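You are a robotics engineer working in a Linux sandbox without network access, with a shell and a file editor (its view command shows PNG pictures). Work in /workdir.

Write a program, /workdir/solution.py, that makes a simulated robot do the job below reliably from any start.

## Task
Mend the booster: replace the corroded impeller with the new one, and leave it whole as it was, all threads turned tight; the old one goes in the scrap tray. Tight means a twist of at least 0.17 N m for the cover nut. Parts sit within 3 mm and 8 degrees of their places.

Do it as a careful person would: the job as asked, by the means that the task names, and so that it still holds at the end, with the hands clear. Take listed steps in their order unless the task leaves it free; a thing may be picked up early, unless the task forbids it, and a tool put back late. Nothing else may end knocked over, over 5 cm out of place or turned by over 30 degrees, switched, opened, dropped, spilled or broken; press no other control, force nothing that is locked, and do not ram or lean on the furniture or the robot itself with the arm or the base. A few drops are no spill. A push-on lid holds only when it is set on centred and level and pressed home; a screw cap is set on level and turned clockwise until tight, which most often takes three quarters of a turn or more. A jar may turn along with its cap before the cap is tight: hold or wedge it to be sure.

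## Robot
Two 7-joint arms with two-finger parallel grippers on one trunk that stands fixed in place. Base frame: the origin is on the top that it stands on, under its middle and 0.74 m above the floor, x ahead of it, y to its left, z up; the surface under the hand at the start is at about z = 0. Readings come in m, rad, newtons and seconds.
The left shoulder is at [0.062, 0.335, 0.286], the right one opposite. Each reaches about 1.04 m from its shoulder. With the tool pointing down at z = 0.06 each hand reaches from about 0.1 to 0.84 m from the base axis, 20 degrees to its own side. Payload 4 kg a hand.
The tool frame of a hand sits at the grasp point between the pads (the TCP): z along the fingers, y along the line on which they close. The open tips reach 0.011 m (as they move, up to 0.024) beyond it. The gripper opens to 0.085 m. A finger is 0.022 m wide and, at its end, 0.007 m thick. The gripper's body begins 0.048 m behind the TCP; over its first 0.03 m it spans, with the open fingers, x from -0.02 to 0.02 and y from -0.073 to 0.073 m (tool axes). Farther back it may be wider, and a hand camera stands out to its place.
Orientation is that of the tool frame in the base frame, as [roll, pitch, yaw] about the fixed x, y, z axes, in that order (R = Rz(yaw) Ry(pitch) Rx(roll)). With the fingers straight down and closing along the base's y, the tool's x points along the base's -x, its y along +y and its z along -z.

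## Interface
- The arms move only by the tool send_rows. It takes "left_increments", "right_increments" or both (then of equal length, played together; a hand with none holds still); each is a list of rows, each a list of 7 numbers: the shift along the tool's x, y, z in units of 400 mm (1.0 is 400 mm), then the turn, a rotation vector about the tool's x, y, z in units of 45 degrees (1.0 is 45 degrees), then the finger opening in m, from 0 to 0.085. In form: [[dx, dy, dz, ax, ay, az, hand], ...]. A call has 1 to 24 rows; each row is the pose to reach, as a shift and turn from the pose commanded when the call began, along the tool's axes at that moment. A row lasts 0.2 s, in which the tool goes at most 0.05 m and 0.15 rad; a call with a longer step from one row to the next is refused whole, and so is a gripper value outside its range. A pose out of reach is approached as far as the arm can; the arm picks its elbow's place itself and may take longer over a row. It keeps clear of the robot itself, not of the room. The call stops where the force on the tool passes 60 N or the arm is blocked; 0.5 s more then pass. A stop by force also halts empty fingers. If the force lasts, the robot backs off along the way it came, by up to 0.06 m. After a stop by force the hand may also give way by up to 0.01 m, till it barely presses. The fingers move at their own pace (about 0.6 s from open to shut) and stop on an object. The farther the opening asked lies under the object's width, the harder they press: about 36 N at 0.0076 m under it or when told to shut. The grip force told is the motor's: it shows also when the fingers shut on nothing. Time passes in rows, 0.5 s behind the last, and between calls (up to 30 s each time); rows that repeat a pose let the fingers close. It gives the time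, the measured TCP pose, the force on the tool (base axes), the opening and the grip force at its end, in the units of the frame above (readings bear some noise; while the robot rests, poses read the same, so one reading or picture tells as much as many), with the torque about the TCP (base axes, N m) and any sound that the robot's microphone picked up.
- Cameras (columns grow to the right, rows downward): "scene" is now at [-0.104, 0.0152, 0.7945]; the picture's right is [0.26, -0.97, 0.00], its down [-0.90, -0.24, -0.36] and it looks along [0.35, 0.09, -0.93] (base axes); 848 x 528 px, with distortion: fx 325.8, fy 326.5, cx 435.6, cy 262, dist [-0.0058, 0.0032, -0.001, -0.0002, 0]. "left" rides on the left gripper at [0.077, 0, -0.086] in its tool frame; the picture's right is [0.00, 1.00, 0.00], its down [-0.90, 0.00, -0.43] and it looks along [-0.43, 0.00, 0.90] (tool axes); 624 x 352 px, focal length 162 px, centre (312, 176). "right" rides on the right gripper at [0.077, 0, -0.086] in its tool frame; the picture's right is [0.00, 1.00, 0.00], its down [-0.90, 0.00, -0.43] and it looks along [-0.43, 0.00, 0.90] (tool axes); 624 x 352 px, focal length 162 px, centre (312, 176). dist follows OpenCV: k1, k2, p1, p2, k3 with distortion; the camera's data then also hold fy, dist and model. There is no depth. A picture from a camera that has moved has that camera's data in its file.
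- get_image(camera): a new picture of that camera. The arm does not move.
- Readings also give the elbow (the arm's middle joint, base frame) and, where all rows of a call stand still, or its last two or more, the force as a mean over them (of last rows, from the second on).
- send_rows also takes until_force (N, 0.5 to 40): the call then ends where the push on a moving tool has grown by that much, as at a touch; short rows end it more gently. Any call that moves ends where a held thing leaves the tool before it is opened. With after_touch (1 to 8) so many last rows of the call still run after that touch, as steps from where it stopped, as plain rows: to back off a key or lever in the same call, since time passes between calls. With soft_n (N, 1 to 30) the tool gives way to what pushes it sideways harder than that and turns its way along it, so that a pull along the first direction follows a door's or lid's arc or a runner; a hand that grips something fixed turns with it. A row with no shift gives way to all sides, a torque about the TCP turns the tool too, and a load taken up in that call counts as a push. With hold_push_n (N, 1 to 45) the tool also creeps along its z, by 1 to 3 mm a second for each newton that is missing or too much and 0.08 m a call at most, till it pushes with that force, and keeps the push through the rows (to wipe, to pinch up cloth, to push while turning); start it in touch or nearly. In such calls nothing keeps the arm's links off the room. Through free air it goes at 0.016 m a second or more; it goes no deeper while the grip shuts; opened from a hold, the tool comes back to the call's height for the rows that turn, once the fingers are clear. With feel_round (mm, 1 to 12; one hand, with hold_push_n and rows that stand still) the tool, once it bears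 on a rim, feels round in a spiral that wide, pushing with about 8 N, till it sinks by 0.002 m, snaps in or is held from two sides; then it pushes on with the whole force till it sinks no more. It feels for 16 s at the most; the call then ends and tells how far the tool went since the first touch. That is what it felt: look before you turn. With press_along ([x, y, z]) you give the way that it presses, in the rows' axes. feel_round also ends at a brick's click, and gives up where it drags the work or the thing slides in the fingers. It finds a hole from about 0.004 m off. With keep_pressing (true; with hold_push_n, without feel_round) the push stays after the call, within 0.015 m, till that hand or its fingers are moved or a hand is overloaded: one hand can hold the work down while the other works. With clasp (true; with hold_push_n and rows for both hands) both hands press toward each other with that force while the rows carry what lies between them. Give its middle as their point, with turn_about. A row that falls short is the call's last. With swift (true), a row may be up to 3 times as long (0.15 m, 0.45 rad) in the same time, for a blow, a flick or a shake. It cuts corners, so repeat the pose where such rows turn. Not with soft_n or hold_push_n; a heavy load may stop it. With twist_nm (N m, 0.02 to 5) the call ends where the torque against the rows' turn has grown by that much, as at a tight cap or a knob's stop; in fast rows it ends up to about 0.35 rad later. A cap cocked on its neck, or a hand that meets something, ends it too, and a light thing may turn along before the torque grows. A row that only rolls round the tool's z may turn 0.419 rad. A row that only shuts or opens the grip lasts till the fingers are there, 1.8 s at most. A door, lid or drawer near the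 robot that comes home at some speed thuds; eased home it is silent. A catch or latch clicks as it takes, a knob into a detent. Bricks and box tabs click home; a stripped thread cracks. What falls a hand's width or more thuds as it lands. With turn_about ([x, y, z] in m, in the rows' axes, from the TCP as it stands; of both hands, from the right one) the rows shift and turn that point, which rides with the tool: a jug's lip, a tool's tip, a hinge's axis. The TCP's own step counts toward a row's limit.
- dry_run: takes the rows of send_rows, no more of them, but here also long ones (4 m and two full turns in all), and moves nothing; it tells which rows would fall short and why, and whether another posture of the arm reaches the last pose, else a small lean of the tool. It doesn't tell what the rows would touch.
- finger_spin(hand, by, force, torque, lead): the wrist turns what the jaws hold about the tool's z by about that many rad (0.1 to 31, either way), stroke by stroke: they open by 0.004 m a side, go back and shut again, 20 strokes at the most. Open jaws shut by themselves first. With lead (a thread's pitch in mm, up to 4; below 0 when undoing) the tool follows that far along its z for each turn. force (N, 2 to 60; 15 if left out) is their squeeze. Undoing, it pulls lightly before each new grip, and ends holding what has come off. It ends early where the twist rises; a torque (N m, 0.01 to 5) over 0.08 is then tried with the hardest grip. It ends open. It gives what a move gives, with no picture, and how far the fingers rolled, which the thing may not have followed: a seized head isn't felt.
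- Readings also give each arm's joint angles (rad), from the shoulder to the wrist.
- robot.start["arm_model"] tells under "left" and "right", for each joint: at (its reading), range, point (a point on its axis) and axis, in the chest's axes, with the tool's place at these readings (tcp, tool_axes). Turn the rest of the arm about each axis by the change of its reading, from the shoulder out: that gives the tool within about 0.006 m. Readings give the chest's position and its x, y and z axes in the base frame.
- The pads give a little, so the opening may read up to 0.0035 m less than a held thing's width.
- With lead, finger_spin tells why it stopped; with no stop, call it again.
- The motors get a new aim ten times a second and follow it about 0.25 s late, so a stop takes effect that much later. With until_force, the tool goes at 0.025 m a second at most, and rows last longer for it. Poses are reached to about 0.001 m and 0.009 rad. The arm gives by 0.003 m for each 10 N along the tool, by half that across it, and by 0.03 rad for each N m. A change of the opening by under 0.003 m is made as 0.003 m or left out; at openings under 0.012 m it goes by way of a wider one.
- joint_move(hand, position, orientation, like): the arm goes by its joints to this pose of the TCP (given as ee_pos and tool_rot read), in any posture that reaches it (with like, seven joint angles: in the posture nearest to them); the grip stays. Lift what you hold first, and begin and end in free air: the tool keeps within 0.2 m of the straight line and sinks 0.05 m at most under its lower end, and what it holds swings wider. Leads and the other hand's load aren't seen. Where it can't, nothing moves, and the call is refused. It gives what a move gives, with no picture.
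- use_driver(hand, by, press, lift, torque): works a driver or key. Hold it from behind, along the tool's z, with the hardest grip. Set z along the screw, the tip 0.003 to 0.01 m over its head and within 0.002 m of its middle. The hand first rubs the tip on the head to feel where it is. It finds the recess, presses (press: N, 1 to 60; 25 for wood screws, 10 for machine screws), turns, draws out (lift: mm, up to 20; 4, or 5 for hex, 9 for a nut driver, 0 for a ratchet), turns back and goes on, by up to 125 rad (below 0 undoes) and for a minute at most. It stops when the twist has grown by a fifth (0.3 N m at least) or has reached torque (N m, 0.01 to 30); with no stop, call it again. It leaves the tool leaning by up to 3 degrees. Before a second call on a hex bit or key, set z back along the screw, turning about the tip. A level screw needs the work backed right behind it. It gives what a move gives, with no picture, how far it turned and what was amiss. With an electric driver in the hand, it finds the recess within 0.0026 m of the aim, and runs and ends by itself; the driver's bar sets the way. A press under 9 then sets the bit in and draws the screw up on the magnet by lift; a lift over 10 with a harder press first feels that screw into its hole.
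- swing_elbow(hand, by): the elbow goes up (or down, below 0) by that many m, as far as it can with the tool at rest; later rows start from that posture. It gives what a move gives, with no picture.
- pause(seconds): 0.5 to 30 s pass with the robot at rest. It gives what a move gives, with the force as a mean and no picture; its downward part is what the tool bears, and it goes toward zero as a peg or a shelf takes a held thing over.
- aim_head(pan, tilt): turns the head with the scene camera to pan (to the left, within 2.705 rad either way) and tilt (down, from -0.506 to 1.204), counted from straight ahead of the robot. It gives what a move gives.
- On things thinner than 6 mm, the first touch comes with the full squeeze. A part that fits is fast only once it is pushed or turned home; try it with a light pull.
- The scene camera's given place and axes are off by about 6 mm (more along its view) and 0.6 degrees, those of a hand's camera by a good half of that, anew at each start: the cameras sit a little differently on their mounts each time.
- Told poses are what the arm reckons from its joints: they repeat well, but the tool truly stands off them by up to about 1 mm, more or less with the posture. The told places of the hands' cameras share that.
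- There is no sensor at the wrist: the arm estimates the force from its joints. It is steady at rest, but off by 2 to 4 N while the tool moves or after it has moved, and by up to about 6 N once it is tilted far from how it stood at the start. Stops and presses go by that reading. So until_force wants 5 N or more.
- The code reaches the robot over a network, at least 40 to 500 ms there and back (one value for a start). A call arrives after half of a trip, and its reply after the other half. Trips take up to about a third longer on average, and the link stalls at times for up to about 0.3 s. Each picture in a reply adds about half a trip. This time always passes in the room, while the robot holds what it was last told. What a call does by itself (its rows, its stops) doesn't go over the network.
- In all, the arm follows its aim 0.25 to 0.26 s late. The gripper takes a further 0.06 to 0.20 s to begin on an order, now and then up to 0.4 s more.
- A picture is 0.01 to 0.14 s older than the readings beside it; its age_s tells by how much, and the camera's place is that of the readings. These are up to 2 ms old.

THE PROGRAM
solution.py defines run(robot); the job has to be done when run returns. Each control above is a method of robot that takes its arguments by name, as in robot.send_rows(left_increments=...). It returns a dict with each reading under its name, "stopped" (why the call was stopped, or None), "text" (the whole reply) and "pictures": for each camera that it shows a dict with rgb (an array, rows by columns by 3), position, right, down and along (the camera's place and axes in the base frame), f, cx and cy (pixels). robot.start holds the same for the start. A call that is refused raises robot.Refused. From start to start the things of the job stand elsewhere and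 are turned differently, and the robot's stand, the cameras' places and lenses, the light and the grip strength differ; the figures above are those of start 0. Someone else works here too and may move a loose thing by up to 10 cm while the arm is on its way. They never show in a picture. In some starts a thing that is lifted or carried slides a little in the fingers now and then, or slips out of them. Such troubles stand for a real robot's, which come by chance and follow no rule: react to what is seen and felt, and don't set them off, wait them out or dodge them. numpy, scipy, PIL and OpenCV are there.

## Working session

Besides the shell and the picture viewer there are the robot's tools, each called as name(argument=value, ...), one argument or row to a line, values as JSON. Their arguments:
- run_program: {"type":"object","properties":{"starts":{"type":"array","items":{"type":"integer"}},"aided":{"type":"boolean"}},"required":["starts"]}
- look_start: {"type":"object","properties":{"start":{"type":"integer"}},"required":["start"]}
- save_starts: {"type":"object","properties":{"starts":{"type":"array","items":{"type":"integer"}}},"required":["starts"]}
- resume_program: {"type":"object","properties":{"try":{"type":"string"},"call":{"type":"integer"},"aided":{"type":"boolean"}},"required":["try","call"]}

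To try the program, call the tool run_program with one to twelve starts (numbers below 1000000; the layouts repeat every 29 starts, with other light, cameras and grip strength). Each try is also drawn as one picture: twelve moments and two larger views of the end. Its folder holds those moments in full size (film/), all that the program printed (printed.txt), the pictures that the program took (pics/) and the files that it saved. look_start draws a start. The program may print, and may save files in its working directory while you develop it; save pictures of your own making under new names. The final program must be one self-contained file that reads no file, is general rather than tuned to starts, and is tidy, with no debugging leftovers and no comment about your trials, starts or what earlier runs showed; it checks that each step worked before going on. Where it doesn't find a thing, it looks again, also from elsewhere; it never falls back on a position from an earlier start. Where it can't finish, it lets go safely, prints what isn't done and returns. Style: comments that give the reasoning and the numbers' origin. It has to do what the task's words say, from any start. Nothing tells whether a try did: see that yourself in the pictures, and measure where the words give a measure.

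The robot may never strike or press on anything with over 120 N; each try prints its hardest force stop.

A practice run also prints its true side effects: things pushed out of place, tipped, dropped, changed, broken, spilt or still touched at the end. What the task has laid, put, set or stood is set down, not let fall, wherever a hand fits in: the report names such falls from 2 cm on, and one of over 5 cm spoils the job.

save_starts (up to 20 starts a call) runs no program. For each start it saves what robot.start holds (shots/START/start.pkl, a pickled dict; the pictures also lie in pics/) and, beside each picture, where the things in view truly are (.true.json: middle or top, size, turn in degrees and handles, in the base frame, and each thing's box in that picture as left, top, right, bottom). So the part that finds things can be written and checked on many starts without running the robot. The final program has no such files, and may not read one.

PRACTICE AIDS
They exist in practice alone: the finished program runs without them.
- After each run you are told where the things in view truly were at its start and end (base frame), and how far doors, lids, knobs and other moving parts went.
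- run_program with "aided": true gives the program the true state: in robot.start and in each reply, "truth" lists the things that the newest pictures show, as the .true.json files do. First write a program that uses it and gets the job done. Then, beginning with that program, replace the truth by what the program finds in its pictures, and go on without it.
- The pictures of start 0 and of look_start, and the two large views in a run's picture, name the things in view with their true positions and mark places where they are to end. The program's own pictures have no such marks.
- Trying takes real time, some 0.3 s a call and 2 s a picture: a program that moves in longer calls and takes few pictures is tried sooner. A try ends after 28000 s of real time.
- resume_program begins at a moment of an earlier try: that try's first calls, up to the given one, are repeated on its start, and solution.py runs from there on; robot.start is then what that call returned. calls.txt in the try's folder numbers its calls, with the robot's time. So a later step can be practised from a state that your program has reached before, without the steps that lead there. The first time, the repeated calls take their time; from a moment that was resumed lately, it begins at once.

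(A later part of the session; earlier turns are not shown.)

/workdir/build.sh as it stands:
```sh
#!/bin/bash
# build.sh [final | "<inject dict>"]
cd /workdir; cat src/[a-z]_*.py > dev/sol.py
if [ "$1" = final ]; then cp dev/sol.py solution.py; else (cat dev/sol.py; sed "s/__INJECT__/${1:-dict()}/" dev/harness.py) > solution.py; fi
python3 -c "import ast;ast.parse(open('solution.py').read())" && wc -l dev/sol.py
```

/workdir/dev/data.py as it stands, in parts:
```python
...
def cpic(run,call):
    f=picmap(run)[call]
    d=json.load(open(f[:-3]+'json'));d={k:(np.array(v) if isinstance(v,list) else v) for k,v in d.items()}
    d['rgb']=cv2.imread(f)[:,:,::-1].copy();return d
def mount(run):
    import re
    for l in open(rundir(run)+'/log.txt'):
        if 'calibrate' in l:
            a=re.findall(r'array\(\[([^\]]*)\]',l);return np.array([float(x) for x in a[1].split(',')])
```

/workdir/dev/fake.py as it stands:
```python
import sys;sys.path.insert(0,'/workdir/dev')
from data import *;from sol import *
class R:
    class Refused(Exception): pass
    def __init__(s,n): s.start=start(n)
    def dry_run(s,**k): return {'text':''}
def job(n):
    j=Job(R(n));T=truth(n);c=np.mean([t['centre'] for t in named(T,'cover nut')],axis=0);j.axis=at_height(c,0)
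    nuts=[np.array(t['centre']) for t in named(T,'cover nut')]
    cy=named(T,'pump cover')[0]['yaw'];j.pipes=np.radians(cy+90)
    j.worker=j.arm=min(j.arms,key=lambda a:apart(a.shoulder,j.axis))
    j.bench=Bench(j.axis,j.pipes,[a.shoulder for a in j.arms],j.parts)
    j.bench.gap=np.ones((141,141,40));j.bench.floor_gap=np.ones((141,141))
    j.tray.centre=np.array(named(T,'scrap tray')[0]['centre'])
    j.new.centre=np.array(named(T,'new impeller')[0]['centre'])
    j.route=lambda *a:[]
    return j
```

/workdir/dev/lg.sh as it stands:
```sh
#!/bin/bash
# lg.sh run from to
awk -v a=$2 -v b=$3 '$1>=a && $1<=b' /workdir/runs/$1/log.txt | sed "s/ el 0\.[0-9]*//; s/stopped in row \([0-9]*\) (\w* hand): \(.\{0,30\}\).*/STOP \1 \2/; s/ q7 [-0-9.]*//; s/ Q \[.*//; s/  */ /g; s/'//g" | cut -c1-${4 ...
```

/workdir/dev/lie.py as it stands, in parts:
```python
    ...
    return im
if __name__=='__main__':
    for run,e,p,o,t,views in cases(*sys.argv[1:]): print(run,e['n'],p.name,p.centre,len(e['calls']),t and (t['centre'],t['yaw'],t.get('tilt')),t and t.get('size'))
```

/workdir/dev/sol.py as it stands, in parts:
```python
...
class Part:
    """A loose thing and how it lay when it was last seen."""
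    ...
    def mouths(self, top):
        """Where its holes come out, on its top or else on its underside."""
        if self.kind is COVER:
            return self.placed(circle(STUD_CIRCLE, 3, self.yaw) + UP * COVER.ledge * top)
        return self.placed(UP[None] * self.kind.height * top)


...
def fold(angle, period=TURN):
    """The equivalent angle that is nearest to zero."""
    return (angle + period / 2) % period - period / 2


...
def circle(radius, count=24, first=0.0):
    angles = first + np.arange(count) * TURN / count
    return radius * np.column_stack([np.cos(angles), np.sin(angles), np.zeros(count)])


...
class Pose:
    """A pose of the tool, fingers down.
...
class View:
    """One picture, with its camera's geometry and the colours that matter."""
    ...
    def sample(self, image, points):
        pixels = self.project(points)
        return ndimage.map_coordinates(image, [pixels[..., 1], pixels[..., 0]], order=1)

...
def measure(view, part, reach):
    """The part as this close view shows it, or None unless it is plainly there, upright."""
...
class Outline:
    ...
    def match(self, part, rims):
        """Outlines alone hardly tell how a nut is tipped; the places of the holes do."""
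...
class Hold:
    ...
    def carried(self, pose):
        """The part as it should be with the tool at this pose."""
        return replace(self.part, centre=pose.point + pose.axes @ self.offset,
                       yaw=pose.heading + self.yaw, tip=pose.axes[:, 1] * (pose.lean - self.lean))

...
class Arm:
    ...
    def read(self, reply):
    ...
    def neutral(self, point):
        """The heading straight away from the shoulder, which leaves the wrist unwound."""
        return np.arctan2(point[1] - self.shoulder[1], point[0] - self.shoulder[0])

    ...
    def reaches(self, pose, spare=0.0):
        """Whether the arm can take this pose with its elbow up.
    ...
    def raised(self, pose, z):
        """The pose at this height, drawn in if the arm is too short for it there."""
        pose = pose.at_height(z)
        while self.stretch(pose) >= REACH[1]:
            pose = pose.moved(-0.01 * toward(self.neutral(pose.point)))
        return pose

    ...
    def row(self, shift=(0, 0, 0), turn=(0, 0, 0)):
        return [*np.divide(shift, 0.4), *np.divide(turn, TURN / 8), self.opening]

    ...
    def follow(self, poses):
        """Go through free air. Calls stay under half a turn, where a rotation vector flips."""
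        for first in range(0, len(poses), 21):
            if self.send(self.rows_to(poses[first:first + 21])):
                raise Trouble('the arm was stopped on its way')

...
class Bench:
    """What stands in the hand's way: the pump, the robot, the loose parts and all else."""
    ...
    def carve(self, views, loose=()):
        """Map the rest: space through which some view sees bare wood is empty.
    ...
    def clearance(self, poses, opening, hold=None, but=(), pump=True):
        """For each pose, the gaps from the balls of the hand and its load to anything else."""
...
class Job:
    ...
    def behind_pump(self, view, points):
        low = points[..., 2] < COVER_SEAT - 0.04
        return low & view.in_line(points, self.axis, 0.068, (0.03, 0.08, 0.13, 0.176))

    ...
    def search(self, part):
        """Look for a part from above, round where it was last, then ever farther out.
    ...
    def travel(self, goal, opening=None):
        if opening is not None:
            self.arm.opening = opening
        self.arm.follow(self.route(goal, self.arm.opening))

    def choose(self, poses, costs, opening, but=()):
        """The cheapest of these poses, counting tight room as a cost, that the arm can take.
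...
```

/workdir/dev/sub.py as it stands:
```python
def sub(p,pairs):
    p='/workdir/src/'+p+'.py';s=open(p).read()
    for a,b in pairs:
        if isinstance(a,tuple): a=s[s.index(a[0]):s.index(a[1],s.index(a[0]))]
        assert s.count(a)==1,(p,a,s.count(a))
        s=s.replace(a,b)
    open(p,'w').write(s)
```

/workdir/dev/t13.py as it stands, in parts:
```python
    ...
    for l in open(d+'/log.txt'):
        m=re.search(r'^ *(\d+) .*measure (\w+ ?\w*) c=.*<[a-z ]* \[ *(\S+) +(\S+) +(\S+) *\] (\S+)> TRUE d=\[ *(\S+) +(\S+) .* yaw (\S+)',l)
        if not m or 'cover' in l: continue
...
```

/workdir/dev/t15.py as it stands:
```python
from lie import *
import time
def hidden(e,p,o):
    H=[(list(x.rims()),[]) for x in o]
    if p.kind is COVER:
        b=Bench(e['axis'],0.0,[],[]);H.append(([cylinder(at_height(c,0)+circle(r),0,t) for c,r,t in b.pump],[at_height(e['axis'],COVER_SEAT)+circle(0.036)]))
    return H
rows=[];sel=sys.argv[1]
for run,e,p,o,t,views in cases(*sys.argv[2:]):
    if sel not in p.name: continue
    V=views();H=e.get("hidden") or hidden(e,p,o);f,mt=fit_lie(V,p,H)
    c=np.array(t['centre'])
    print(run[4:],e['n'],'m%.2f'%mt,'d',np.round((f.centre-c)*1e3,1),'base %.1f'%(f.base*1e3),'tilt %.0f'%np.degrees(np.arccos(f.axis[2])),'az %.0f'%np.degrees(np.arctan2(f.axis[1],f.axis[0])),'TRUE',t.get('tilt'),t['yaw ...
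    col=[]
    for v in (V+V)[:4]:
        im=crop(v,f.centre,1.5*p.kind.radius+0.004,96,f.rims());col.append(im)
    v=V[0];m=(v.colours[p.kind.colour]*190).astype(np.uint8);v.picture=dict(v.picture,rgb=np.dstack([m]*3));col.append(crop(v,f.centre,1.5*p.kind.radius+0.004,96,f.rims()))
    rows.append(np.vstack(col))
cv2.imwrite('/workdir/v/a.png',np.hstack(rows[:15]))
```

```bash
cd /workdir/dev && python3 - <<'E'
import pickle
for n,T in pickle.load(open('/workdir/runs/021_start2/truths.pkl','rb')):
    if 150<n<300: print(n,[(t['name'][:7],t['centre'],t['yaw'],t.get('tilt')) for t in (T or []) if t['name']=='leaflet' or t['name']=='cover nut' and t['centre'][0]>0.42])
E
python3 t15.py nut 021_start2 | head -3; grep -h -B1 "measure" /workdir/runs/02[01]_*/log.txt /workdir/runs/01[68]_*/log.txt | grep -A1 "see_in_hand 0.001" | grep measure | sed 's/.*measure //; s/<.*>//' | awk '{print}' | python3 -c "
import sys,re,collections,numpy as np
D=collections.defaultdict(list)
for l in sys.stdin:
    m=re.match(r'(.*) c=([\d.]+) d \[\s*(\S+)\s+(\S+?)\s*\] dyaw (\S+)',l)
    D[m[1].split()[-1]].append(np.hypot(float(m[3]),float(m[4])))
for k,v in D.items(): print(k,np.round(sorted(v),1))
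"
```

```text
193 [('cover n', [0.451, 0.06, 0.012], 22.0, 0), ('leaflet', [0.485, 0.202, 0.133], -96.0, 0)]
196 [('cover n', [0.451, 0.06, 0.012], 22.0, 0), ('leaflet', [0.485, 0.202, 0.133], -96.0, 0), ('leaflet', [0.776, -0.375, 0.133], 90.0, 0)]
199 [('cover n', [0.451, 0.06, 0.012], 22.0, 0), ('leaflet', [0.485, 0.202, 0.133], -96.0, 0)]
203 [('cover n', [0.451, 0.06, 0.012], 22.0, 0), ('leaflet', [0.485, 0.202, 0.133], -96.0, 0)]
206 [('cover n', [0.451, 0.06, 0.012], 22.0, 0), ('leaflet', [0.485, 0.202, 0.133], -96.0, 0)]
209 [('cover n', [0.451, 0.06, 0.012], 22.0, 0), ('leaflet', [0.485, 0.202, 0.133], -96.0, 0)]
213 [('cover n', [0.451, 0.06, 0.012], 22.0, 0), ('leaflet', [0.485, 0.202, 0.133], -96.0, 0)]
217 [('cover n', [0.451, 0.06, 0.012], 22.0, 0), ('leaflet', [0.485, 0.202, 0.133], -96.0, 0)]
221 [('cover n', [0.451, 0.06, 0.012], 22.0, 0), ('leaflet', [0.485, 0.202, 0.133], -96.0, 0)]
224 [('cover n', [0.451, 0.06, 0.012], 22.0, 0), ('leaflet', [0.485, 0.202, 0.133], -96.0, 0)]
227 [('cover n', [0.451, 0.06, 0.012], 22.0, 0), ('leaflet', [0.485, 0.202, 0.133], -96.0, 0)]
230 [('cover n', [0.451, 0.06, 0.012], 22.0, 0), ('leaflet', [0.485, 0.202, 0.133], -96.0, 0)]
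234 [('cover n', [0.451, 0.06, 0.012], 22.0, 0), ('leaflet', [0.485, 0.202, 0.133], -96.0, 0)]
237 [('cover n', [0.451, 0.06, 0.012], 22.0, 0), ('leaflet', [0.485, 0.202, 0.133], -96.0, 0)]
240 [('cover n', [0.451, 0.06, 0.012], 22.0, 0), ('leaflet', [0.485, 0.202, 0.133], -96.0, 0)]
243 [('cover n', [0.451, 0.06, 0.012], 22.0, 0), ('leaflet', [0.485, 0.202, 0.133], -96.0, 0)]
246 [('cover n', [0.451, 0.06, 0.012], 22.0, 0), ('leaflet', [0.485, 0.202, 0.133], -96.0, 0)]
249 [('cover n', [0.451, 0.06, 0.012], 22.0, 0), ('leaflet', [0.485, 0.202, 0.133], -96.0, 0)]
252 [('cover n', [0.451, 0.06, 0.012], 22.0, 0), ('leaflet', [0.485, 0.202, 0.133], -96.0, 0)]
255 [('cover n', [0.451, 0.06, 0.012], 22.0, 0), ('leaflet', [0.485, 0.202, 0.133], -96.0, 0)]
258 [('cover n', [0.451, 0.06, 0.012], 22.0, 0)]
264 [('cover n', [0.451, 0.06, 0.012], 22.0, 0), ('leaflet', [0.485, 0.202, 0.133], -96.0, 0)]
267 [('cover n', [0.451, 0.06, 0.012], 22.0, 0), ('leaflet', [0.485, 0.202, 0.133], -96.0, 0)]
270 [('cover n', [0.451, 0.06, 0.012], 22.0, 0), ('leaflet', [0.485, 0.202, 0.133], -96.0, 0)]
273 [('cover n', [0.463, 0.065, 0.012], 24.0, 0), ('leaflet', [0.495, 0.209, 0.133], -94.0, 0)]
276 [('cover n', [0.463, 0.065, 0.012], 24.0, 0), ('leaflet', [0.495, 0.209, 0.133], -94.0, 0)]
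279 [('cover n', [0.463, 0.065, 0.012], 24.0, 0)]
282 [('cover n', [0.463, 0.065, 0.012], 24.0, 0)]
286 [('cover n', [0.463, 0.065, 0.012], 24.0, 0), ('leaflet', [0.495, 0.209, 0.133], -94.0, 0)]
290 [('cover n', [0.463, 0.065, 0.012], 24.0, 0), ('leaflet', [0.495, 0.209, 0.133], -94.0, 0)]
294 [('cover n', [0.463, 0.065, 0.012], 24.0, 0), ('leaflet', [0.495, 0.209, 0.133], -94.0, 0)]
297 [('cover n', [0.463, 0.065, 0.012], 24.0, 0), ('leaflet', [0.495, 0.209, 0.133], -94.0, 0)]
start2 145 m1.29 d [ 0.6 -0.4  0. ] base 0.0 tilt 0 az -9 TRUE 0 18.0
start2 213 m-0.38 d [-0.4 -0.   0.3] base 0.0 tilt 89 az 76 TRUE 0 22.0
start2 230 m-0.03 d [-74.8  61.5 177.6] base 180.6 tilt 0 az -48 TRUE 0 22.0
```

View /workdir/v/a.png

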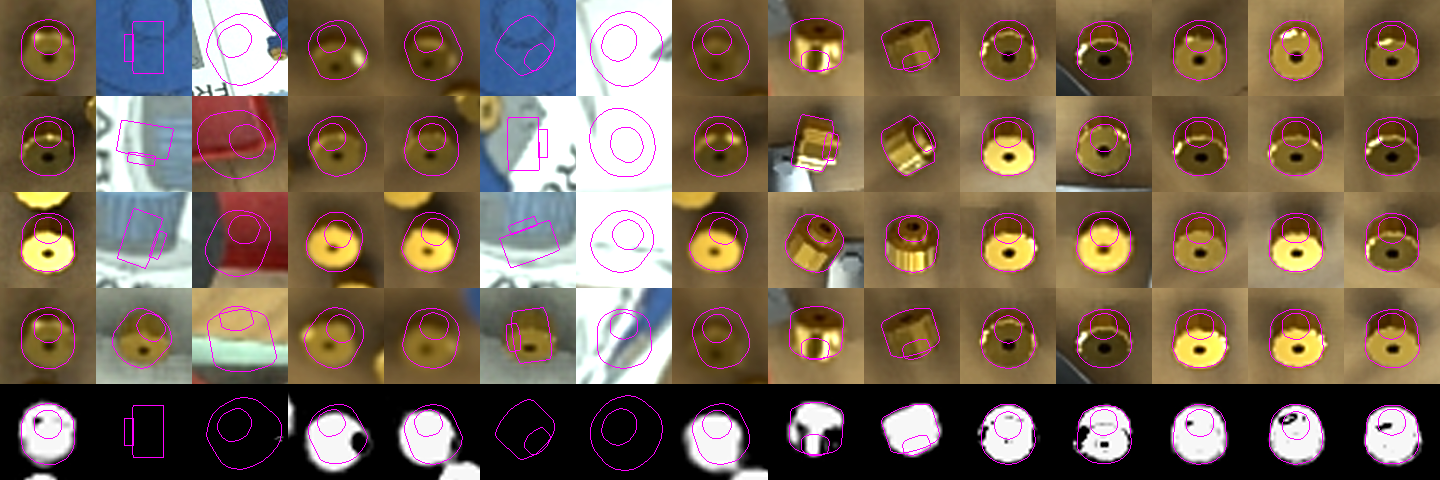

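```bash
cd /workdir && awk '$1>=268 && $1<=273' runs/021_start2/log.txt | cut -c1-260; echo; awk '$1>=192 && $1<=206' runs/021_start3/log.txt | cut -c1-260; echo; grep -h -A2 "> check_hold" runs/0[12][0-9]_*/log.txt | grep measure | sed 's/.*measure //' | python3 -c "
import sys,re,collections,numpy as np
D=collections.defaultdict(list)
for l in sys.stdin:
    m=re.match(r'(.*) c=([\d.]+) d \[\s*(\S+)\s+(\S+?)\s*\] dyaw (\S+)',l)
    if m: D[m[1].split()[-1]].append(round(float(np.hypot(float(m[3]),float(m[4]))),1))
for k,v in D.items(): print(k,sorted(v))
"
```

```text
 269  538.2   go l 7 [ 0.3888 -0.0077  0.3395] h-0.804 F [-0.4, -1.4, -0.4] Tz -0.01 w 0.0852 0.0 q7 -0.127 el 0.671  Q [0.54, 0.42, -0.41, 1.26, 0.16, 1.5, -0.13]
 270  538.2   pic left
 270  538.2   > study <third nut [ 0.4393 -0.0938  0.009 ] 0.0> <third nut [ 0.3862 -0.1181  0.009 ] 0.0>
 272  543.4    go l 19 [ 0.4352 -0.0794  0.166 ] h0.652 F [1.2, -2.3, -2.5] Tz -0.06 w 0.0852 0.1 q7 -1.33 el 0.5962  Q [0.64, 0.74, -0.13, 1.26, -0.15, 1.2, -1.33]
 273  543.4    pic left

 192  439.3  < plan_grasp (([ 0.364 -0.108  0.03 ] h1.58 l0.35),0.025) 
 193  446.4  go r 21 [ 0.366  -0.118   0.1804] h0.798 F [0.2, -0.7, 0.4] Tz 0.07 w 0.0449 0.1 q7 0.093 el 0.686  Q [0.41, 0.32, -0.24, 1.94, 0.1, 0.89, 0.09]
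 194  449.4  go r 11 [ 0.3631 -0.1086  0.0904] h1.583 F [-0.4, -0.5, 1.0] Tz 0.06 w 0.0449 0.1 q7 1.267 el 0.6489  Q [-0.07, 0.54, -0.58, 2.21, -0.11, 0.33, 1.27]
 194  449.4  > grip <third nut [ 0.3679 -0.098   0.0125] 8.7 axis [-0.7  -0.72  0.05]> ([ 0.364 -0.108  0.03 ] h1.58 l0.35) 0.025
 195  450.4   go r 1 [ 0.365  -0.1079  0.0901] h1.583 F [-0.1, -2.2, 1.0] Tz 0.01 w 0.0449 0.0 q7 1.264 el 0.6479  Q [-0.07, 0.54, -0.57, 2.2, -0.11, 0.33, 1.26]
 196  451.2   go r 1 [ 0.3635 -0.1086  0.091 ] h1.581 F [-0.3, -1.0, 0.5] Tz -0.1 w 0.0449 0.0 q7 1.265 el 0.6488  Q [-0.07, 0.54, -0.58, 2.21, -0.11, 0.33, 1.26]
 197  452.1   go r 1 [ 0.3643 -0.1086  0.09  ] h1.591 F [0.1, 0.3, 0.3] Tz -0.06 w 0.0449 0.0 q7 1.278 el 0.6478  Q [-0.08, 0.54, -0.59, 2.22, -0.11, 0.31, 1.28]
 198  455.7   go r 15 [ 0.3641 -0.1086  0.0305] h1.591 F [0.2, -0.6, 0.7] Tz -0.01 w 0.0449 0.0 q7 1.285 el 0.6069 {'until_force': 10} Q [-0.02, 0.71, -0.51, 2.25, -0.06, 0.12, 1.28]
 199  457.0   go r 1 [ 0.364  -0.1087  0.0305] h1.591 F [0.1, -0.3, 1.2] Tz -0.02 w 0.0264 33.4 q7 1.285 el 0.6069  Q [-0.02, 0.71, -0.51, 2.25, -0.06, 0.12, 1.28]
 199  457.0  > put_aside
 199  457.0   > set_down .. ..
 201  462.8    go r 21 [ 0.3804 -0.2468  0.1478] h0.264 F [0.2, 0.0, 0.6] Tz -0.01 w 0.0264 33.3 q7 0.01 el 0.6451  Q [0.26, 0.55, 0.01, 1.76, 0.0, 1.23, 0.01]
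 202  464.8    go r 7 [ 0.3812 -0.2469  0.0674] h0.265 F [-0.1, 0.6, 1.5] Tz 0.13 w 0.0264 33.5 q7 0.019 el 0.5211  Q [0.26, 0.98, 0.02, 1.45, -0.0, 1.51, 0.02]
 203  467.9    go r 13 [ 0.3812 -0.2472  0.0292] h0.266 F [0.2, -1.5, 1.1] Tz -0.08 w 0.0264 33.5 q7 0.019 el 0.496 {'until_force': 6} stopped in row 13 (right hand): the force on the tool changed by as much as was asked; the commanded pose now lies on the row
 204  469.0    go r 1 [ 0.3812 -0.2472  0.0291] h0.266 F [0.2, -1.5, 0.5] Tz -0.08 w 0.0405 0.1 q7 0.019 el 0.496  Q [0.26, 1.05, 0.02, 1.45, -0.0, 1.44, 0.02]
 205  470.3    go r 3 [ 0.3809 -0.2468  0.0896] h0.265 F [0.3, -0.3, 0.7] Tz -0.14 w 0.0405 0.0 q7 0.017 el 0.5362  Q [0.26, 0.94, 0.01, 1.46, -0.0, 1.55, 0.02]
 205  470.3   < set_down True 
 205  470.3  > search <third nut [ 0.3695 -0.2504  0.009 ] -67.2>
 206  471.7   go r 1 [ 0.3809 -0.247   0.0888] h0.265 F [0.4, -0.5, 1.3] Tz -0.18 w 0.0852 0.0 q7 0.017 el 0.535  Q [0.26, 0.94, 0.01, 1.46, -0.0, 1.55, 0.02]

impeller [0.0, 0.1, 0.2, 0.2, 0.2, 0.3, 0.3, 0.3, 0.5, 0.5, 0.5, 0.7, 1.9, 2.8, 3.2]
cover [0.0, 0.3, 0.3, 0.3, 0.3, 0.3, 0.4, 0.4, 0.5]
nut [0.1, 0.2, 0.2, 0.2, 0.3, 0.3, 0.3, 0.3, 0.4, 0.4, 0.4, 0.5, 0.5, 0.5, 0.5, 0.5, 0.6, 0.6, 0.6, 0.6, 0.6, 0.7, 0.8, 0.8, 0.8, 0.9, 1.1, 1.2, 2.2]
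```

```bash
cd /workdir/dev && cat data.py; grep -n "calibrate" ../runs/021_start2/log.txt | cut -c1-250; cat > t17.py <<'E'
from lie import *
import re
def replay(run,upto):
    L=open('/workdir/runs/%s/log.txt'%run).read().split('\n');w={'left':.085,'right':.085};pics=[];ctx=[];cal=None
    for l in L:
        m=re.match(r'\s*(\d+)\s+[\d.]+ ( *)(.*)',l)
        if not m: continue
        n,d,t=int(m[1]),len(m[2]),m[3]
        if n>upto: break
        if t.startswith('> '): ctx=ctx[:d]+[t.split()[1]]
        else: ctx=ctx[:d]
        if t.startswith('go '): w['left' if t[3]=='l' else 'right']=float(re.search(r' w (\S+)',t)[1])
        if t.startswith('calibrate'):
            a=re.findall(r'array\(\[(.*?)\]\)',t);cal=[np.array(eval(x)) for x in a]
        if t.startswith('pic') and ctx and ctx[-1] in('survey','search') and 'scene' not in t: pics.append((n,t.split()[1],w[t.split()[1]],ctx[-1]))
    side=pics[0][1]
    return cal[0],[(c,View(cpic(run,n),cal[1] if s==side else np.zeros(6),ww)) for n,s,ww,c in pics]
def heights(b): return (b.gap<0).sum(axis=2)*b.CELL
if __name__=='__main__':
    ims=[]
    for run,upto in [a.split(':') for a in sys.argv[1:]]:
        axis,V=replay(run,int(upto));b=Bench(axis,0.0,[np.array([.062,.335,.286]),np.array([.062,-.335,.286])],[])
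        b.carve([v for c,v in V if c=='survey']);h0=heights(b)
        for c,v in V:
            if c!='survey': b.carve([v])
        col=[cv2.applyColorMap(cv2.resize((h[::-1,::-1]/0.3*255).astype(np.uint8),None,fx=3,fy=3,interpolation=0),cv2.COLORMAP_JET) for h in (h0,heights(b))]
        ims.append(np.vstack(col));print(run,len(V))
    cv2.imwrite('/workdir/v/a.png',np.hstack(ims))
E
python3 t17.py 021_start2:270 021_start7:800 021_start21:1100
```

```text
import pickle,json,glob,os,numpy as np,cv2
def starts():
    return sorted(int(os.path.basename(d)) for d in glob.glob('/workdir/shots/*'))
def start(s): return pickle.load(open(f'/workdir/shots/{s}/start.pkl','rb'))
def truth(s):
    th={}
    for k in (s,s%29,s%29+29):
        for c in ['scene','left','right']:
            f=f'/workdir/shots/{k}/pics/000_{c}.true.json'
            if os.path.exists(f):
                for t in json.load(open(f))['things']:
                    th[(t['name'],tuple(t.get('centre',t.get('top'))))]=t
    return list(th.values())
def named(T,n): return [t for t in T if t['name']==n]
def pic(run,n):
    f=sorted(glob.glob(f'/workdir/runs/{run}/pics/{n:03d}_*.png'))[0]
    d=json.load(open(f[:-3]+'json'));d={k:(np.array(v) if isinstance(v,list) else v) for k,v in d.items()}
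    d['rgb']=cv2.imread(f)[:,:,::-1].copy();return d
def rundir(run):
    return glob.glob(f'/workdir/runs/{run}')[0]
def picmap(run):
    d=rundir(run)
    calls=[int(l.split()[0]) for l in open(d+'/log.txt') if ' pic ' in l]
    files=[f for f in sorted(glob.glob(d+'/pics/*.png'),key=lambda f:int(os.path.basename(f).split('_')[0])) if not os.path.basename(f).startswith('000')]
    return dict(zip(calls,files))
def cpic(run,call):
    f=picmap(run)[call]
    d=json.load(open(f[:-3]+'json'));d={k:(np.array(v) if isinstance(v,list) else v) for k,v in d.items()}
    d['rgb']=cv2.imread(f)[:,:,::-1].copy();return d
def mount(run):
    import re
    for l in open(rundir(run)+'/log.txt'):
        if 'calibrate' in l:
            a=re.findall(r'array\(\[([^\]]*)\]',l);return np.array([float(x) for x in a[1].split(',')])
21:  17   34.5  calibrate (array([ 0.2502, -0.0301,  0.    ]), np.float64(1.0481655729206099), array([ 0.0005,  0.0013, -0.0051, -0.0065, -0.001 , -0.0005]), np.float64(0.14994591566900795))
021_start2 29
021_start7 56
021_start21 67
```

View /workdir/v/a.png

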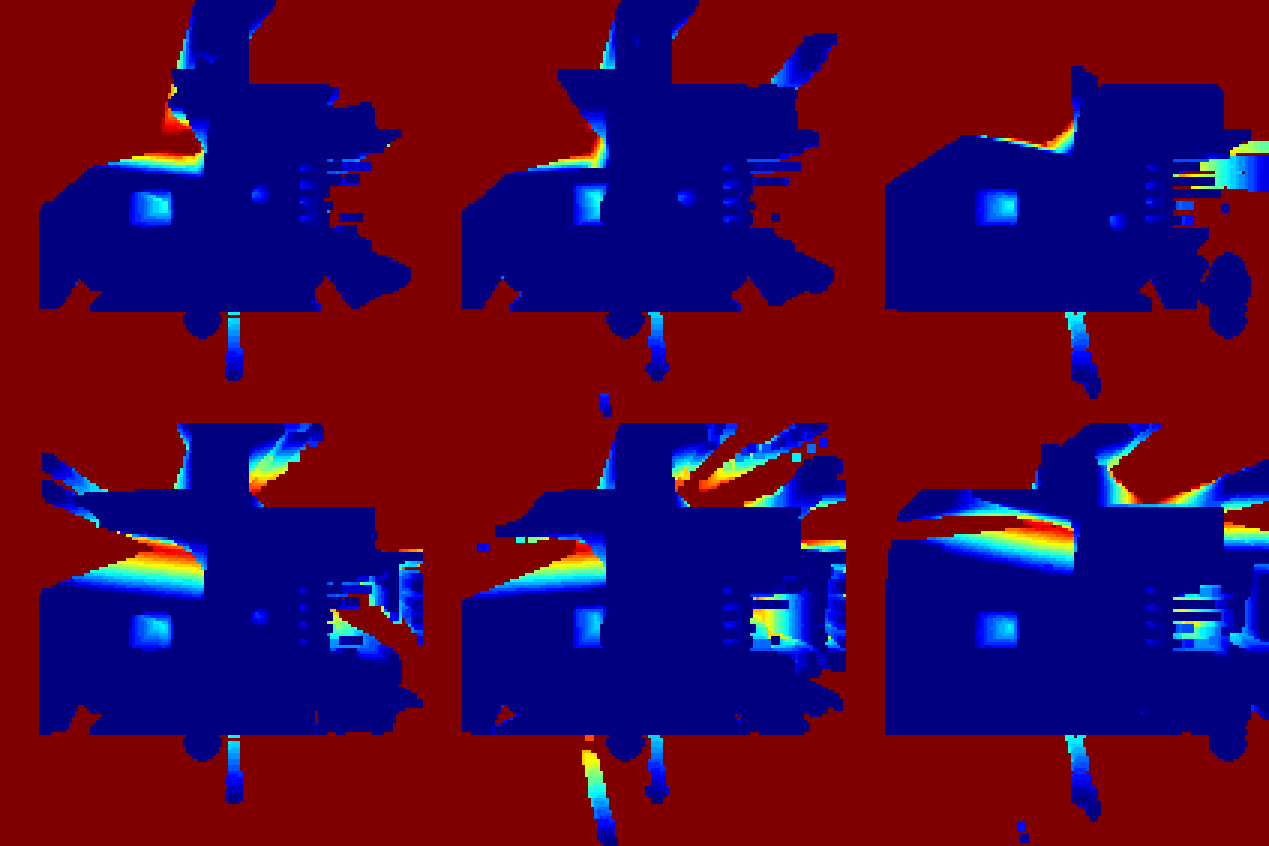

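```bash
cd /workdir && grep -h -B1 "slid in" runs/02[01]_*/log.txt | grep measure | cut -c1-170; cd dev; cat > t18.py <<'E'
from lie import *
import re
ims=[]
for a in sys.argv[1:]:
    run,ns=a.split(':')
    L=open('/workdir/runs/%s/log.txt'%run).read().split('\n')
    for n in map(int,ns.split(',')):
        v=View(cpic(run,n),mount(run));im=v.picture['rgb'][110:290,232:392,::-1]
        ims.append(cv2.resize(np.clip(im*1.2,0,255).astype(np.uint8),None,fx=2,fy=2,interpolation=cv2.INTER_CUBIC))
while len(ims)%4: ims.append(ims[0]*0)
cv2.imwrite('/workdir/v/a.png',np.vstack([np.hstack(ims[i:i+4]) for i in range(0,len(ims),4)]))
E
python3 t18.py 021_start21:642,645,683,724,855,858,897,900
```

```text
 245  531.4    measure new impeller c=1.96 d [-0.05  0.04] dyaw -3.8 <new impeller [ 0.2002 -0.0799  0.2027] 86.5> TRUE d=[ 0.2  0.1 -0.3] yaw -4.0 tilt 0
 356  823.0    measure new impeller c=1.52 d [0.09 0.13] dyaw 5.0 <new impeller [ 0.2496 -0.0294  0.2034] 94.9> TRUE d=[-0.4  0.6  0.4] yaw -174.0 tilt 0
 645 1243.7    measure cover c=0.83 d [ 0.89 -1.18] dyaw 0.1 <cover [0.2515 0.5681 0.2152] 179.6> TRUE d=[ 0.8 -1.2  0.2] yaw 30.0 tilt 1
 683 1310.1   measure cover c=1.22 d [0.05 0.42] dyaw 0.1 None TRUE d=[ 0.4 -1.4 -0.5] yaw -43.0 tilt 0
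 724 1384.5    measure cover c=0.84 d [ 0.96 -1.14] dyaw 0.1 <cover [0.2517 0.5674 0.2145] 179.6> TRUE d=[ 1.  -1.3 -0.5] yaw 150.0 tilt 0
 762 1451.8   measure cover c=1.30 d [0.32 0.56] dyaw -0.1 None TRUE d=[ 0.4 -0.8 -0.5] yaw 73.0 tilt 0
 803 1521.5    measure cover c=0.74 d [ 0.88 -1.46] dyaw 0.1 <cover [0.2518 0.5665 0.2159] 179.9> TRUE d=[ 1.1 -1.5 -0.1] yaw -90.0 tilt 0
 858 1618.2     measure first nut c=1.54 d [ 1.37 -0.79] dyaw -173.2 <first nut [0.1982 0.568  0.2176] 0.0> TRUE d=[ 1.2 -1.  -0.4] yaw -25.0 tilt 1
 900 1686.5     measure first nut c=1.48 d [ 1.74 -0.78] dyaw 171.7 <first nut [0.1989 0.5696 0.2166] 360.0> TRUE d=[ 0.9 -0.4 -0.4] yaw 77.0 tilt 0
 509 1004.9    measure new impeller c=1.78 d [0.3  0.89] dyaw -3.2 <new impeller [ 0.2511 -0.0291  0.1696] -6.8> TRUE d=[ 0.1 -3.1 -4.4] yaw 84.0 tilt 2
```

View /workdir/v/a.png

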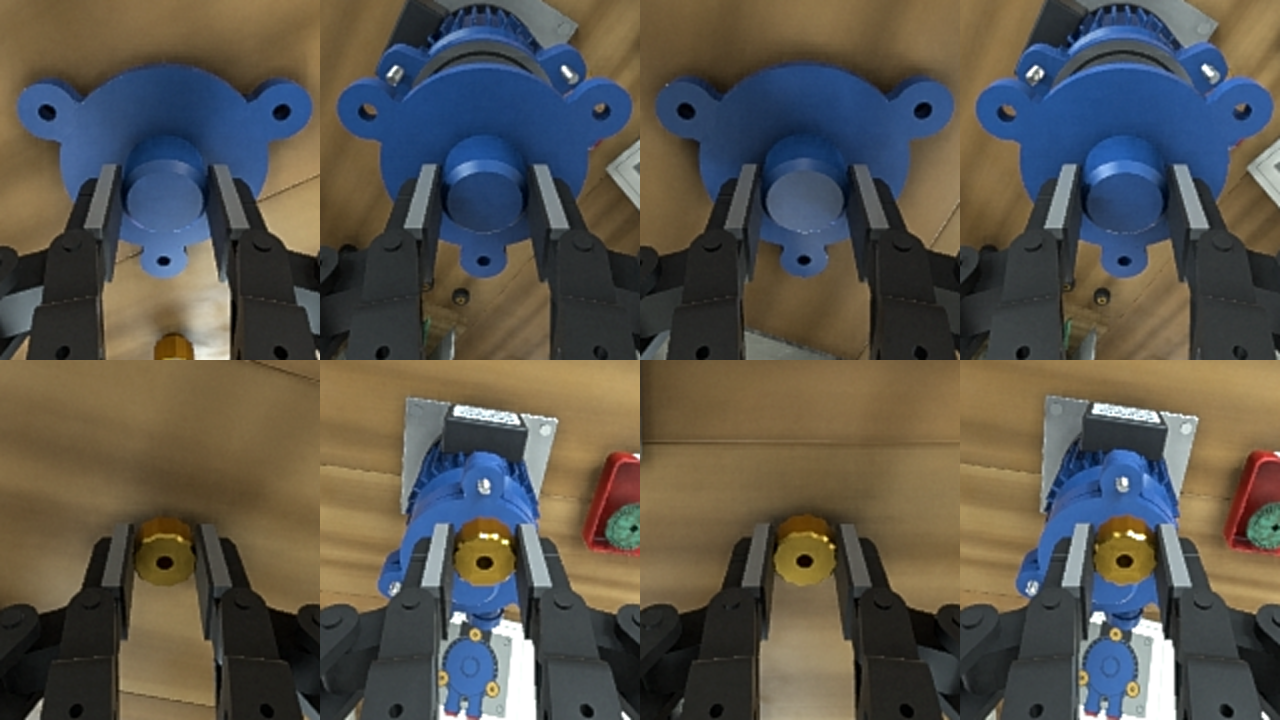

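```bash
cd /workdir/dev && python3 - <<'E'
from lie import *
for n in (642,645,724,855,858,900):
    p=cpic('021_start21',n);ax=np.column_stack([p[a] for a in('right','down','along')])
    T=ax@np.linalg.inv(np.column_stack([[0,1,0],[-.9026,0,-.4305],[-.4305,0,.9026]]))
    print(n,(p['position']-T@[.077,0,-.086]).round(4).tolist(),p.get('age_s'))
E
for n in 641 644 723 854 857 899; do ./lg.sh 021_start21 $n $n 100 | grep go; done; sed -n 640,646p ../runs/021_start21/calls.txt | cut -c1-200
```

```text
642 [0.4938, 0.3853, 0.0439] 0.02
645 [0.2507, 0.5691, 0.2439] 0.045
724 [0.2508, 0.5683, 0.2426] 0.044
855 [0.3777, 0.4455, 0.0317] 0.045
858 [0.1966, 0.5678, 0.2406] 0.05
900 [0.1983, 0.5696, 0.2391] 0.042
 641 1235.7 go l 1 [0.4935 0.3855 0.0435] h-0.526 F [-0.9, 1.2, 3.8] Tz 0.1 w 0.0341 35.1 
 644 1243.7 go l 10 [0.2502 0.5697 0.2432] h2.084 F [0.4, -0.9, -4.5] Tz 0.17 w 0.0341 34.9 
 723 1384.5 go l 11 [0.2502 0.5691 0.2421] h2.079 F [1.8, 1.1, -3.8] Tz 0.25 w 0.0336 35.2 
 854 1609.7 go l 1 [0.3774 0.446 0.0312] h0.260 F [0.2, 0.0, 1.0] Tz 0.18 w 0.0247 34.8 
 857 1618.2 go l 14 [0.1958 0.568 0.2398] h-3.000 F [0.5, 0.9, 0.0] Tz 0.0 w 0.0247 34.3 
 899 1686.5 go l 16 [0.1975 0.57 0.2384] h-3.002 F [1.3, 0.3, -0.4] Tz 0.18 w 0.0247 35.5 
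640 1227.1 s send_rows
641 1227.3 s get_image
642 1228.4 s send_rows
643 1229.2 s send_rows
644 1230.1 s send_rows
645 1234.0 s send_rows
646 1235.7 s send_rows
```

```bash
cd /workdir && for n in 144 362 581 750; do awk -v n=$n '$1>=n-4 && $1<=n' runs/021_start11/log.txt | grep -v " pic " | sed 's/F \[.*q7/q7/' | cut -c1-200 | tail -5; echo; done;  awk -v n=970 '$1>=n-4 && $1<=n' runs/021_start21/log.txt | sed 's/F \[.*q7/q7/' | cut -c1-200
```

```text
 141  241.8    dry left hand would fall short: row 9 (row 9: the arm would meet the robot's body; short by 0.061 m and 0.157 rad; another posture of the arm reaches the last pose)
 142  241.8    dry left hand would fall short: row 8, 9, 10 (row 8: the arm would meet the robot's body; short by 0.03 m and 0.052 rad; another posture of the arm reaches the last pose)
 144  250.1    go l 20 [-0.2284 -0.1524  0.3389] h-2.794 q7 0.272 el 0.567  Q [1.73, 0.85, -1.21, 0.83, 0.81, 1.82, 0.27]
 144  250.1    !! study Trouble a pose was out of reach
 144  250.1 > back_off

 359  356.9    dry left hand would fall short: row 10, 13, 14 (row 10: the arm would meet the robot's body; short by 0.042 m and 0.052 rad; another posture of the arm reaches the last pose)
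 360  356.9    dry left hand would fall short: row 9, 13, 14 (row 9: the arm would meet the robot's body; short by 0.02 m and 0.017 rad; another posture of the arm reaches the last pose)
 362  365.1    go l 21 [-0.2292 -0.1752  0.339 ] h-0.166 q7 -2.29 el 0.5569  Q [1.77, 0.88, -1.17, 0.73, 0.83, 1.85, -2.29]
 362  365.1    !! study Trouble a pose was out of reach
 362  365.1 > back_off

 578  475.8    dry left hand would fall short: row 8, 9, 10, 11, 12, 13 (row 8: the arm would meet the robot's body; short by 0.043 m and 0.052 rad; another posture of the arm reaches the last pose)
 579  475.8    dry left hand would fall short: row 9, 10, 11, 12 (row 9: the arm would meet the robot's body; short by 0.061 m and 0.052 rad; another posture of the arm reaches the last pose)
 581  484.3    go l 21 [-0.2334 -0.1696  0.3407] h-0.726 q7 -1.758 el 0.5541  Q [1.77, 0.89, -1.23, 0.73, 0.88, 1.87, -1.76]
 581  484.3    !! study Trouble a pose was out of reach
 581  484.3 > back_off

 747  635.1    dry left hand would fall short: row 9 (row 9: the arm would meet the robot's body; short by 0.073 m and 0.122 rad; another posture of the arm reaches the last pose)
 748  635.1    dry left hand would fall short: row 9 (row 9: the arm would meet the robot's body; short by 0.061 m and 0.052 rad; another posture of the arm reaches the last pose)
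 750  642.4    go l 21 [-0.2097 -0.1427  0.38  ] h-0.204 q7 -2.264 el 0.588  Q [1.72, 0.78, -1.17, 0.78, 0.76, 1.89, -2.26]
 750  642.4    !! study Trouble a pose was out of reach
 750  642.4 > back_off

 966 1841.7  go l 12 [0.1964 0.5694 0.1907] h-1.217 q7 3.07 el 0.6512 {'twist_nm': 0.35} Q [-3.06, -0.51, -1.51, 2.17, -0.58, 1.08, 3.07]
 967 1848.0  go l 12 [0.1965 0.5685 0.191 ] h-3.004 q7 -1.4 el 0.6448  Q [-3.06, -0.53, -1.49, 2.17, -0.6, 1.1, -1.4]
 968 1853.9  go l 12 [0.1967 0.5693 0.1901] h-1.215 q7 3.067 el 0.6501 {'twist_nm': 0.35} Q [-3.06, -0.51, -1.52, 2.17, -0.58, 1.08, 3.07]
 969 1859.8  go l 12 [0.1976 0.5695 0.1901] h-3.004 q7 -1.377 el 0.6409  Q [-3.06, -0.55, -1.48, 2.17, -0.62, 1.11, -1.38]
 970 1864.3  go l 12 [0.1974 0.5703 0.19  ] h0.899 q7 0.984 el 0.6459 {'twist_nm': 0.35} Q [-3.06, -0.53, -1.49, 2.17, -0.61, 1.09, 0.98]
 970 1864.3  !! screw_on Trouble a pose was out of reach
 970 1864.3 > back_off
```

```bash
cd /workdir/dev && python3 - <<'E'
from sub import sub
sub('b_see',[(("    # Holes give a contrast of 0.5 to 2.","class Outline"),
'''    seen = Part(part.name, part.kind, top - rise, part.yaw + fold(yaw - part.yaw, part.kind.period))
    # Holes give a contrast of 0.5 to 2. So may shadows, but they lack this colour round them.
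    colour = view.sample(view.colours[part.kind.colour], seen.mouths(True)[:, None] + circle(0.008))
    return seen if contrast > 0.3 and colour.mean() > 0.5 else None


''')])
sub('c_arm',[
(("    def look(self):","    def row("),
'''    def way_up(self, pose, z):
        """The two corners on the way from a pose to this height, where the tool ends upright.

        It keeps its lean, which may be what keeps it clear, as far up as the wrist allows.
        """
        turn = pose
        for height in np.linspace(pose.point[2], z, 20):
            if not self.reaches(self.raised(pose, height)):
                break
            turn = self.raised(pose, height)
        return [turn, self.raised(replace(pose, lean=0.0), z)]

    def look(self):
        """A picture, and fresh readings, as the arm may creep by 1 mm after a move."""
        reply = self.robot.get_image(camera=self.side)
        self.read(reply)
        return View(reply['pictures'][self.side], self.mount, self.width)

'''),
('''    def line(self, start, goal):
''','''    def through(self, *corners):
        return [pose for ends in pairwise(corners) for pose in self.line(*ends)]

    def line(self, start, goal):
'''),
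('''        goal, high = Pose(point, self.neutral(point)), self.raised(self.pose, point[2])
''','''        goal = Pose(point, self.neutral(point))
'''),
("self.follow(self.line(self.pose, high) + self.line(high, goal))","self.follow(self.through(self.pose, *self.way_up(self.pose, point[2]), goal))"),
])
sub('d_job',[
(("            # Upright ends give the same corner twice","    def travel("),
'''            # Upright ends give the same corner twice; the arm cuts corners unless it dwells.
            corners = arm.way_up(start, z) + arm.way_up(goal, z)[::-1]
            across = arm.through(*corners)
            if (self.bench.clearance(across, opening, arm.hold).min() > 0.02
                    and all(arm.reaches(pose) for pose in across[1:])):
                break
        return arm.through(start, *corners, goal)

'''),
("    def choose(self, poses, costs, opening, but=()):","    def choose(self, poses, costs, opening, but=(), ample=0.025):"),
("min(gap.min(), 0.025)","min(gap.min(), ample)"),
("        pose = self.choose(poses, costs, self.arm.opening)\n","        pose = self.choose(poses, costs, self.arm.opening, ample=0.05)\n"),
("        visible = view.sample(view.open, cells) * ~self.behind_pump(view, cells)\n",
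 "        visible = view.sample(view.open, cells) * ~self.behind_pump(view, cells)\n        visible[cells[..., 0] < -0.12] = 0     # the bench ends just behind the robot\n"),
])
E
cd .. && ./build.sh "dict(nut=0.7,cover=1,corroded=1,new=1,max=1,seed=1)" && python3 dev/lint.py | grep -v "^unused [a-z_]* in"; cat dev/t11.py | head -30
```

```text
1516 dev/sol.py
attrs not defined: ['Refused', 'T', 'add', 'aim_head', 'any', 'append', 'apply', 'as_euler', 'as_matrix', 'as_rotvec', 'astype', 'clear', 'dry_run', 'fun', 'get', 'get_image', 'join', 'joint_move', 'max', 'mean', 'min', 'ravel', 'remove', 'reshape', 'send_rows', 'shape', 'sort', 'start', 'sum', 'tolist', 'values', 'x']
from fake import *
np.set_printoptions(precision=3,suppress=True)
for n in range(29):
    try: j=job(n)
    except Exception as e: print(n,'-',e);continue
    p=j.plan_grasp(j.new)
    print(n,j.axis[:2],j.new.centre[:2],'d%.3f'%apart(j.new.centre,j.arm.shoulder),p and 'w%.2f l%.2f gap %.3f'%(j.arm.winding(p[0]),p[0].lean,j.bench.clearance([p[0]],0.041,but=[j.new]).min()))
```

```bash
cd /workdir/dev && python3 - <<'E'
from sub import sub
sub('d_job',[('''        expected = self.arm.hold.carried(self.arm.pose)
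        seen = measure(self.arm.look(), expected, 0.004)
''','''        view = self.arm.look()
        expected = self.arm.hold.carried(self.arm.pose)
        seen = measure(view, expected, 0.004)
''')])
E
cd .. && ./build.sh "dict(nut=0.7,cover=1,corroded=1,new=1,max=1,seed=1)"
```

```text
1517 dev/sol.py
```

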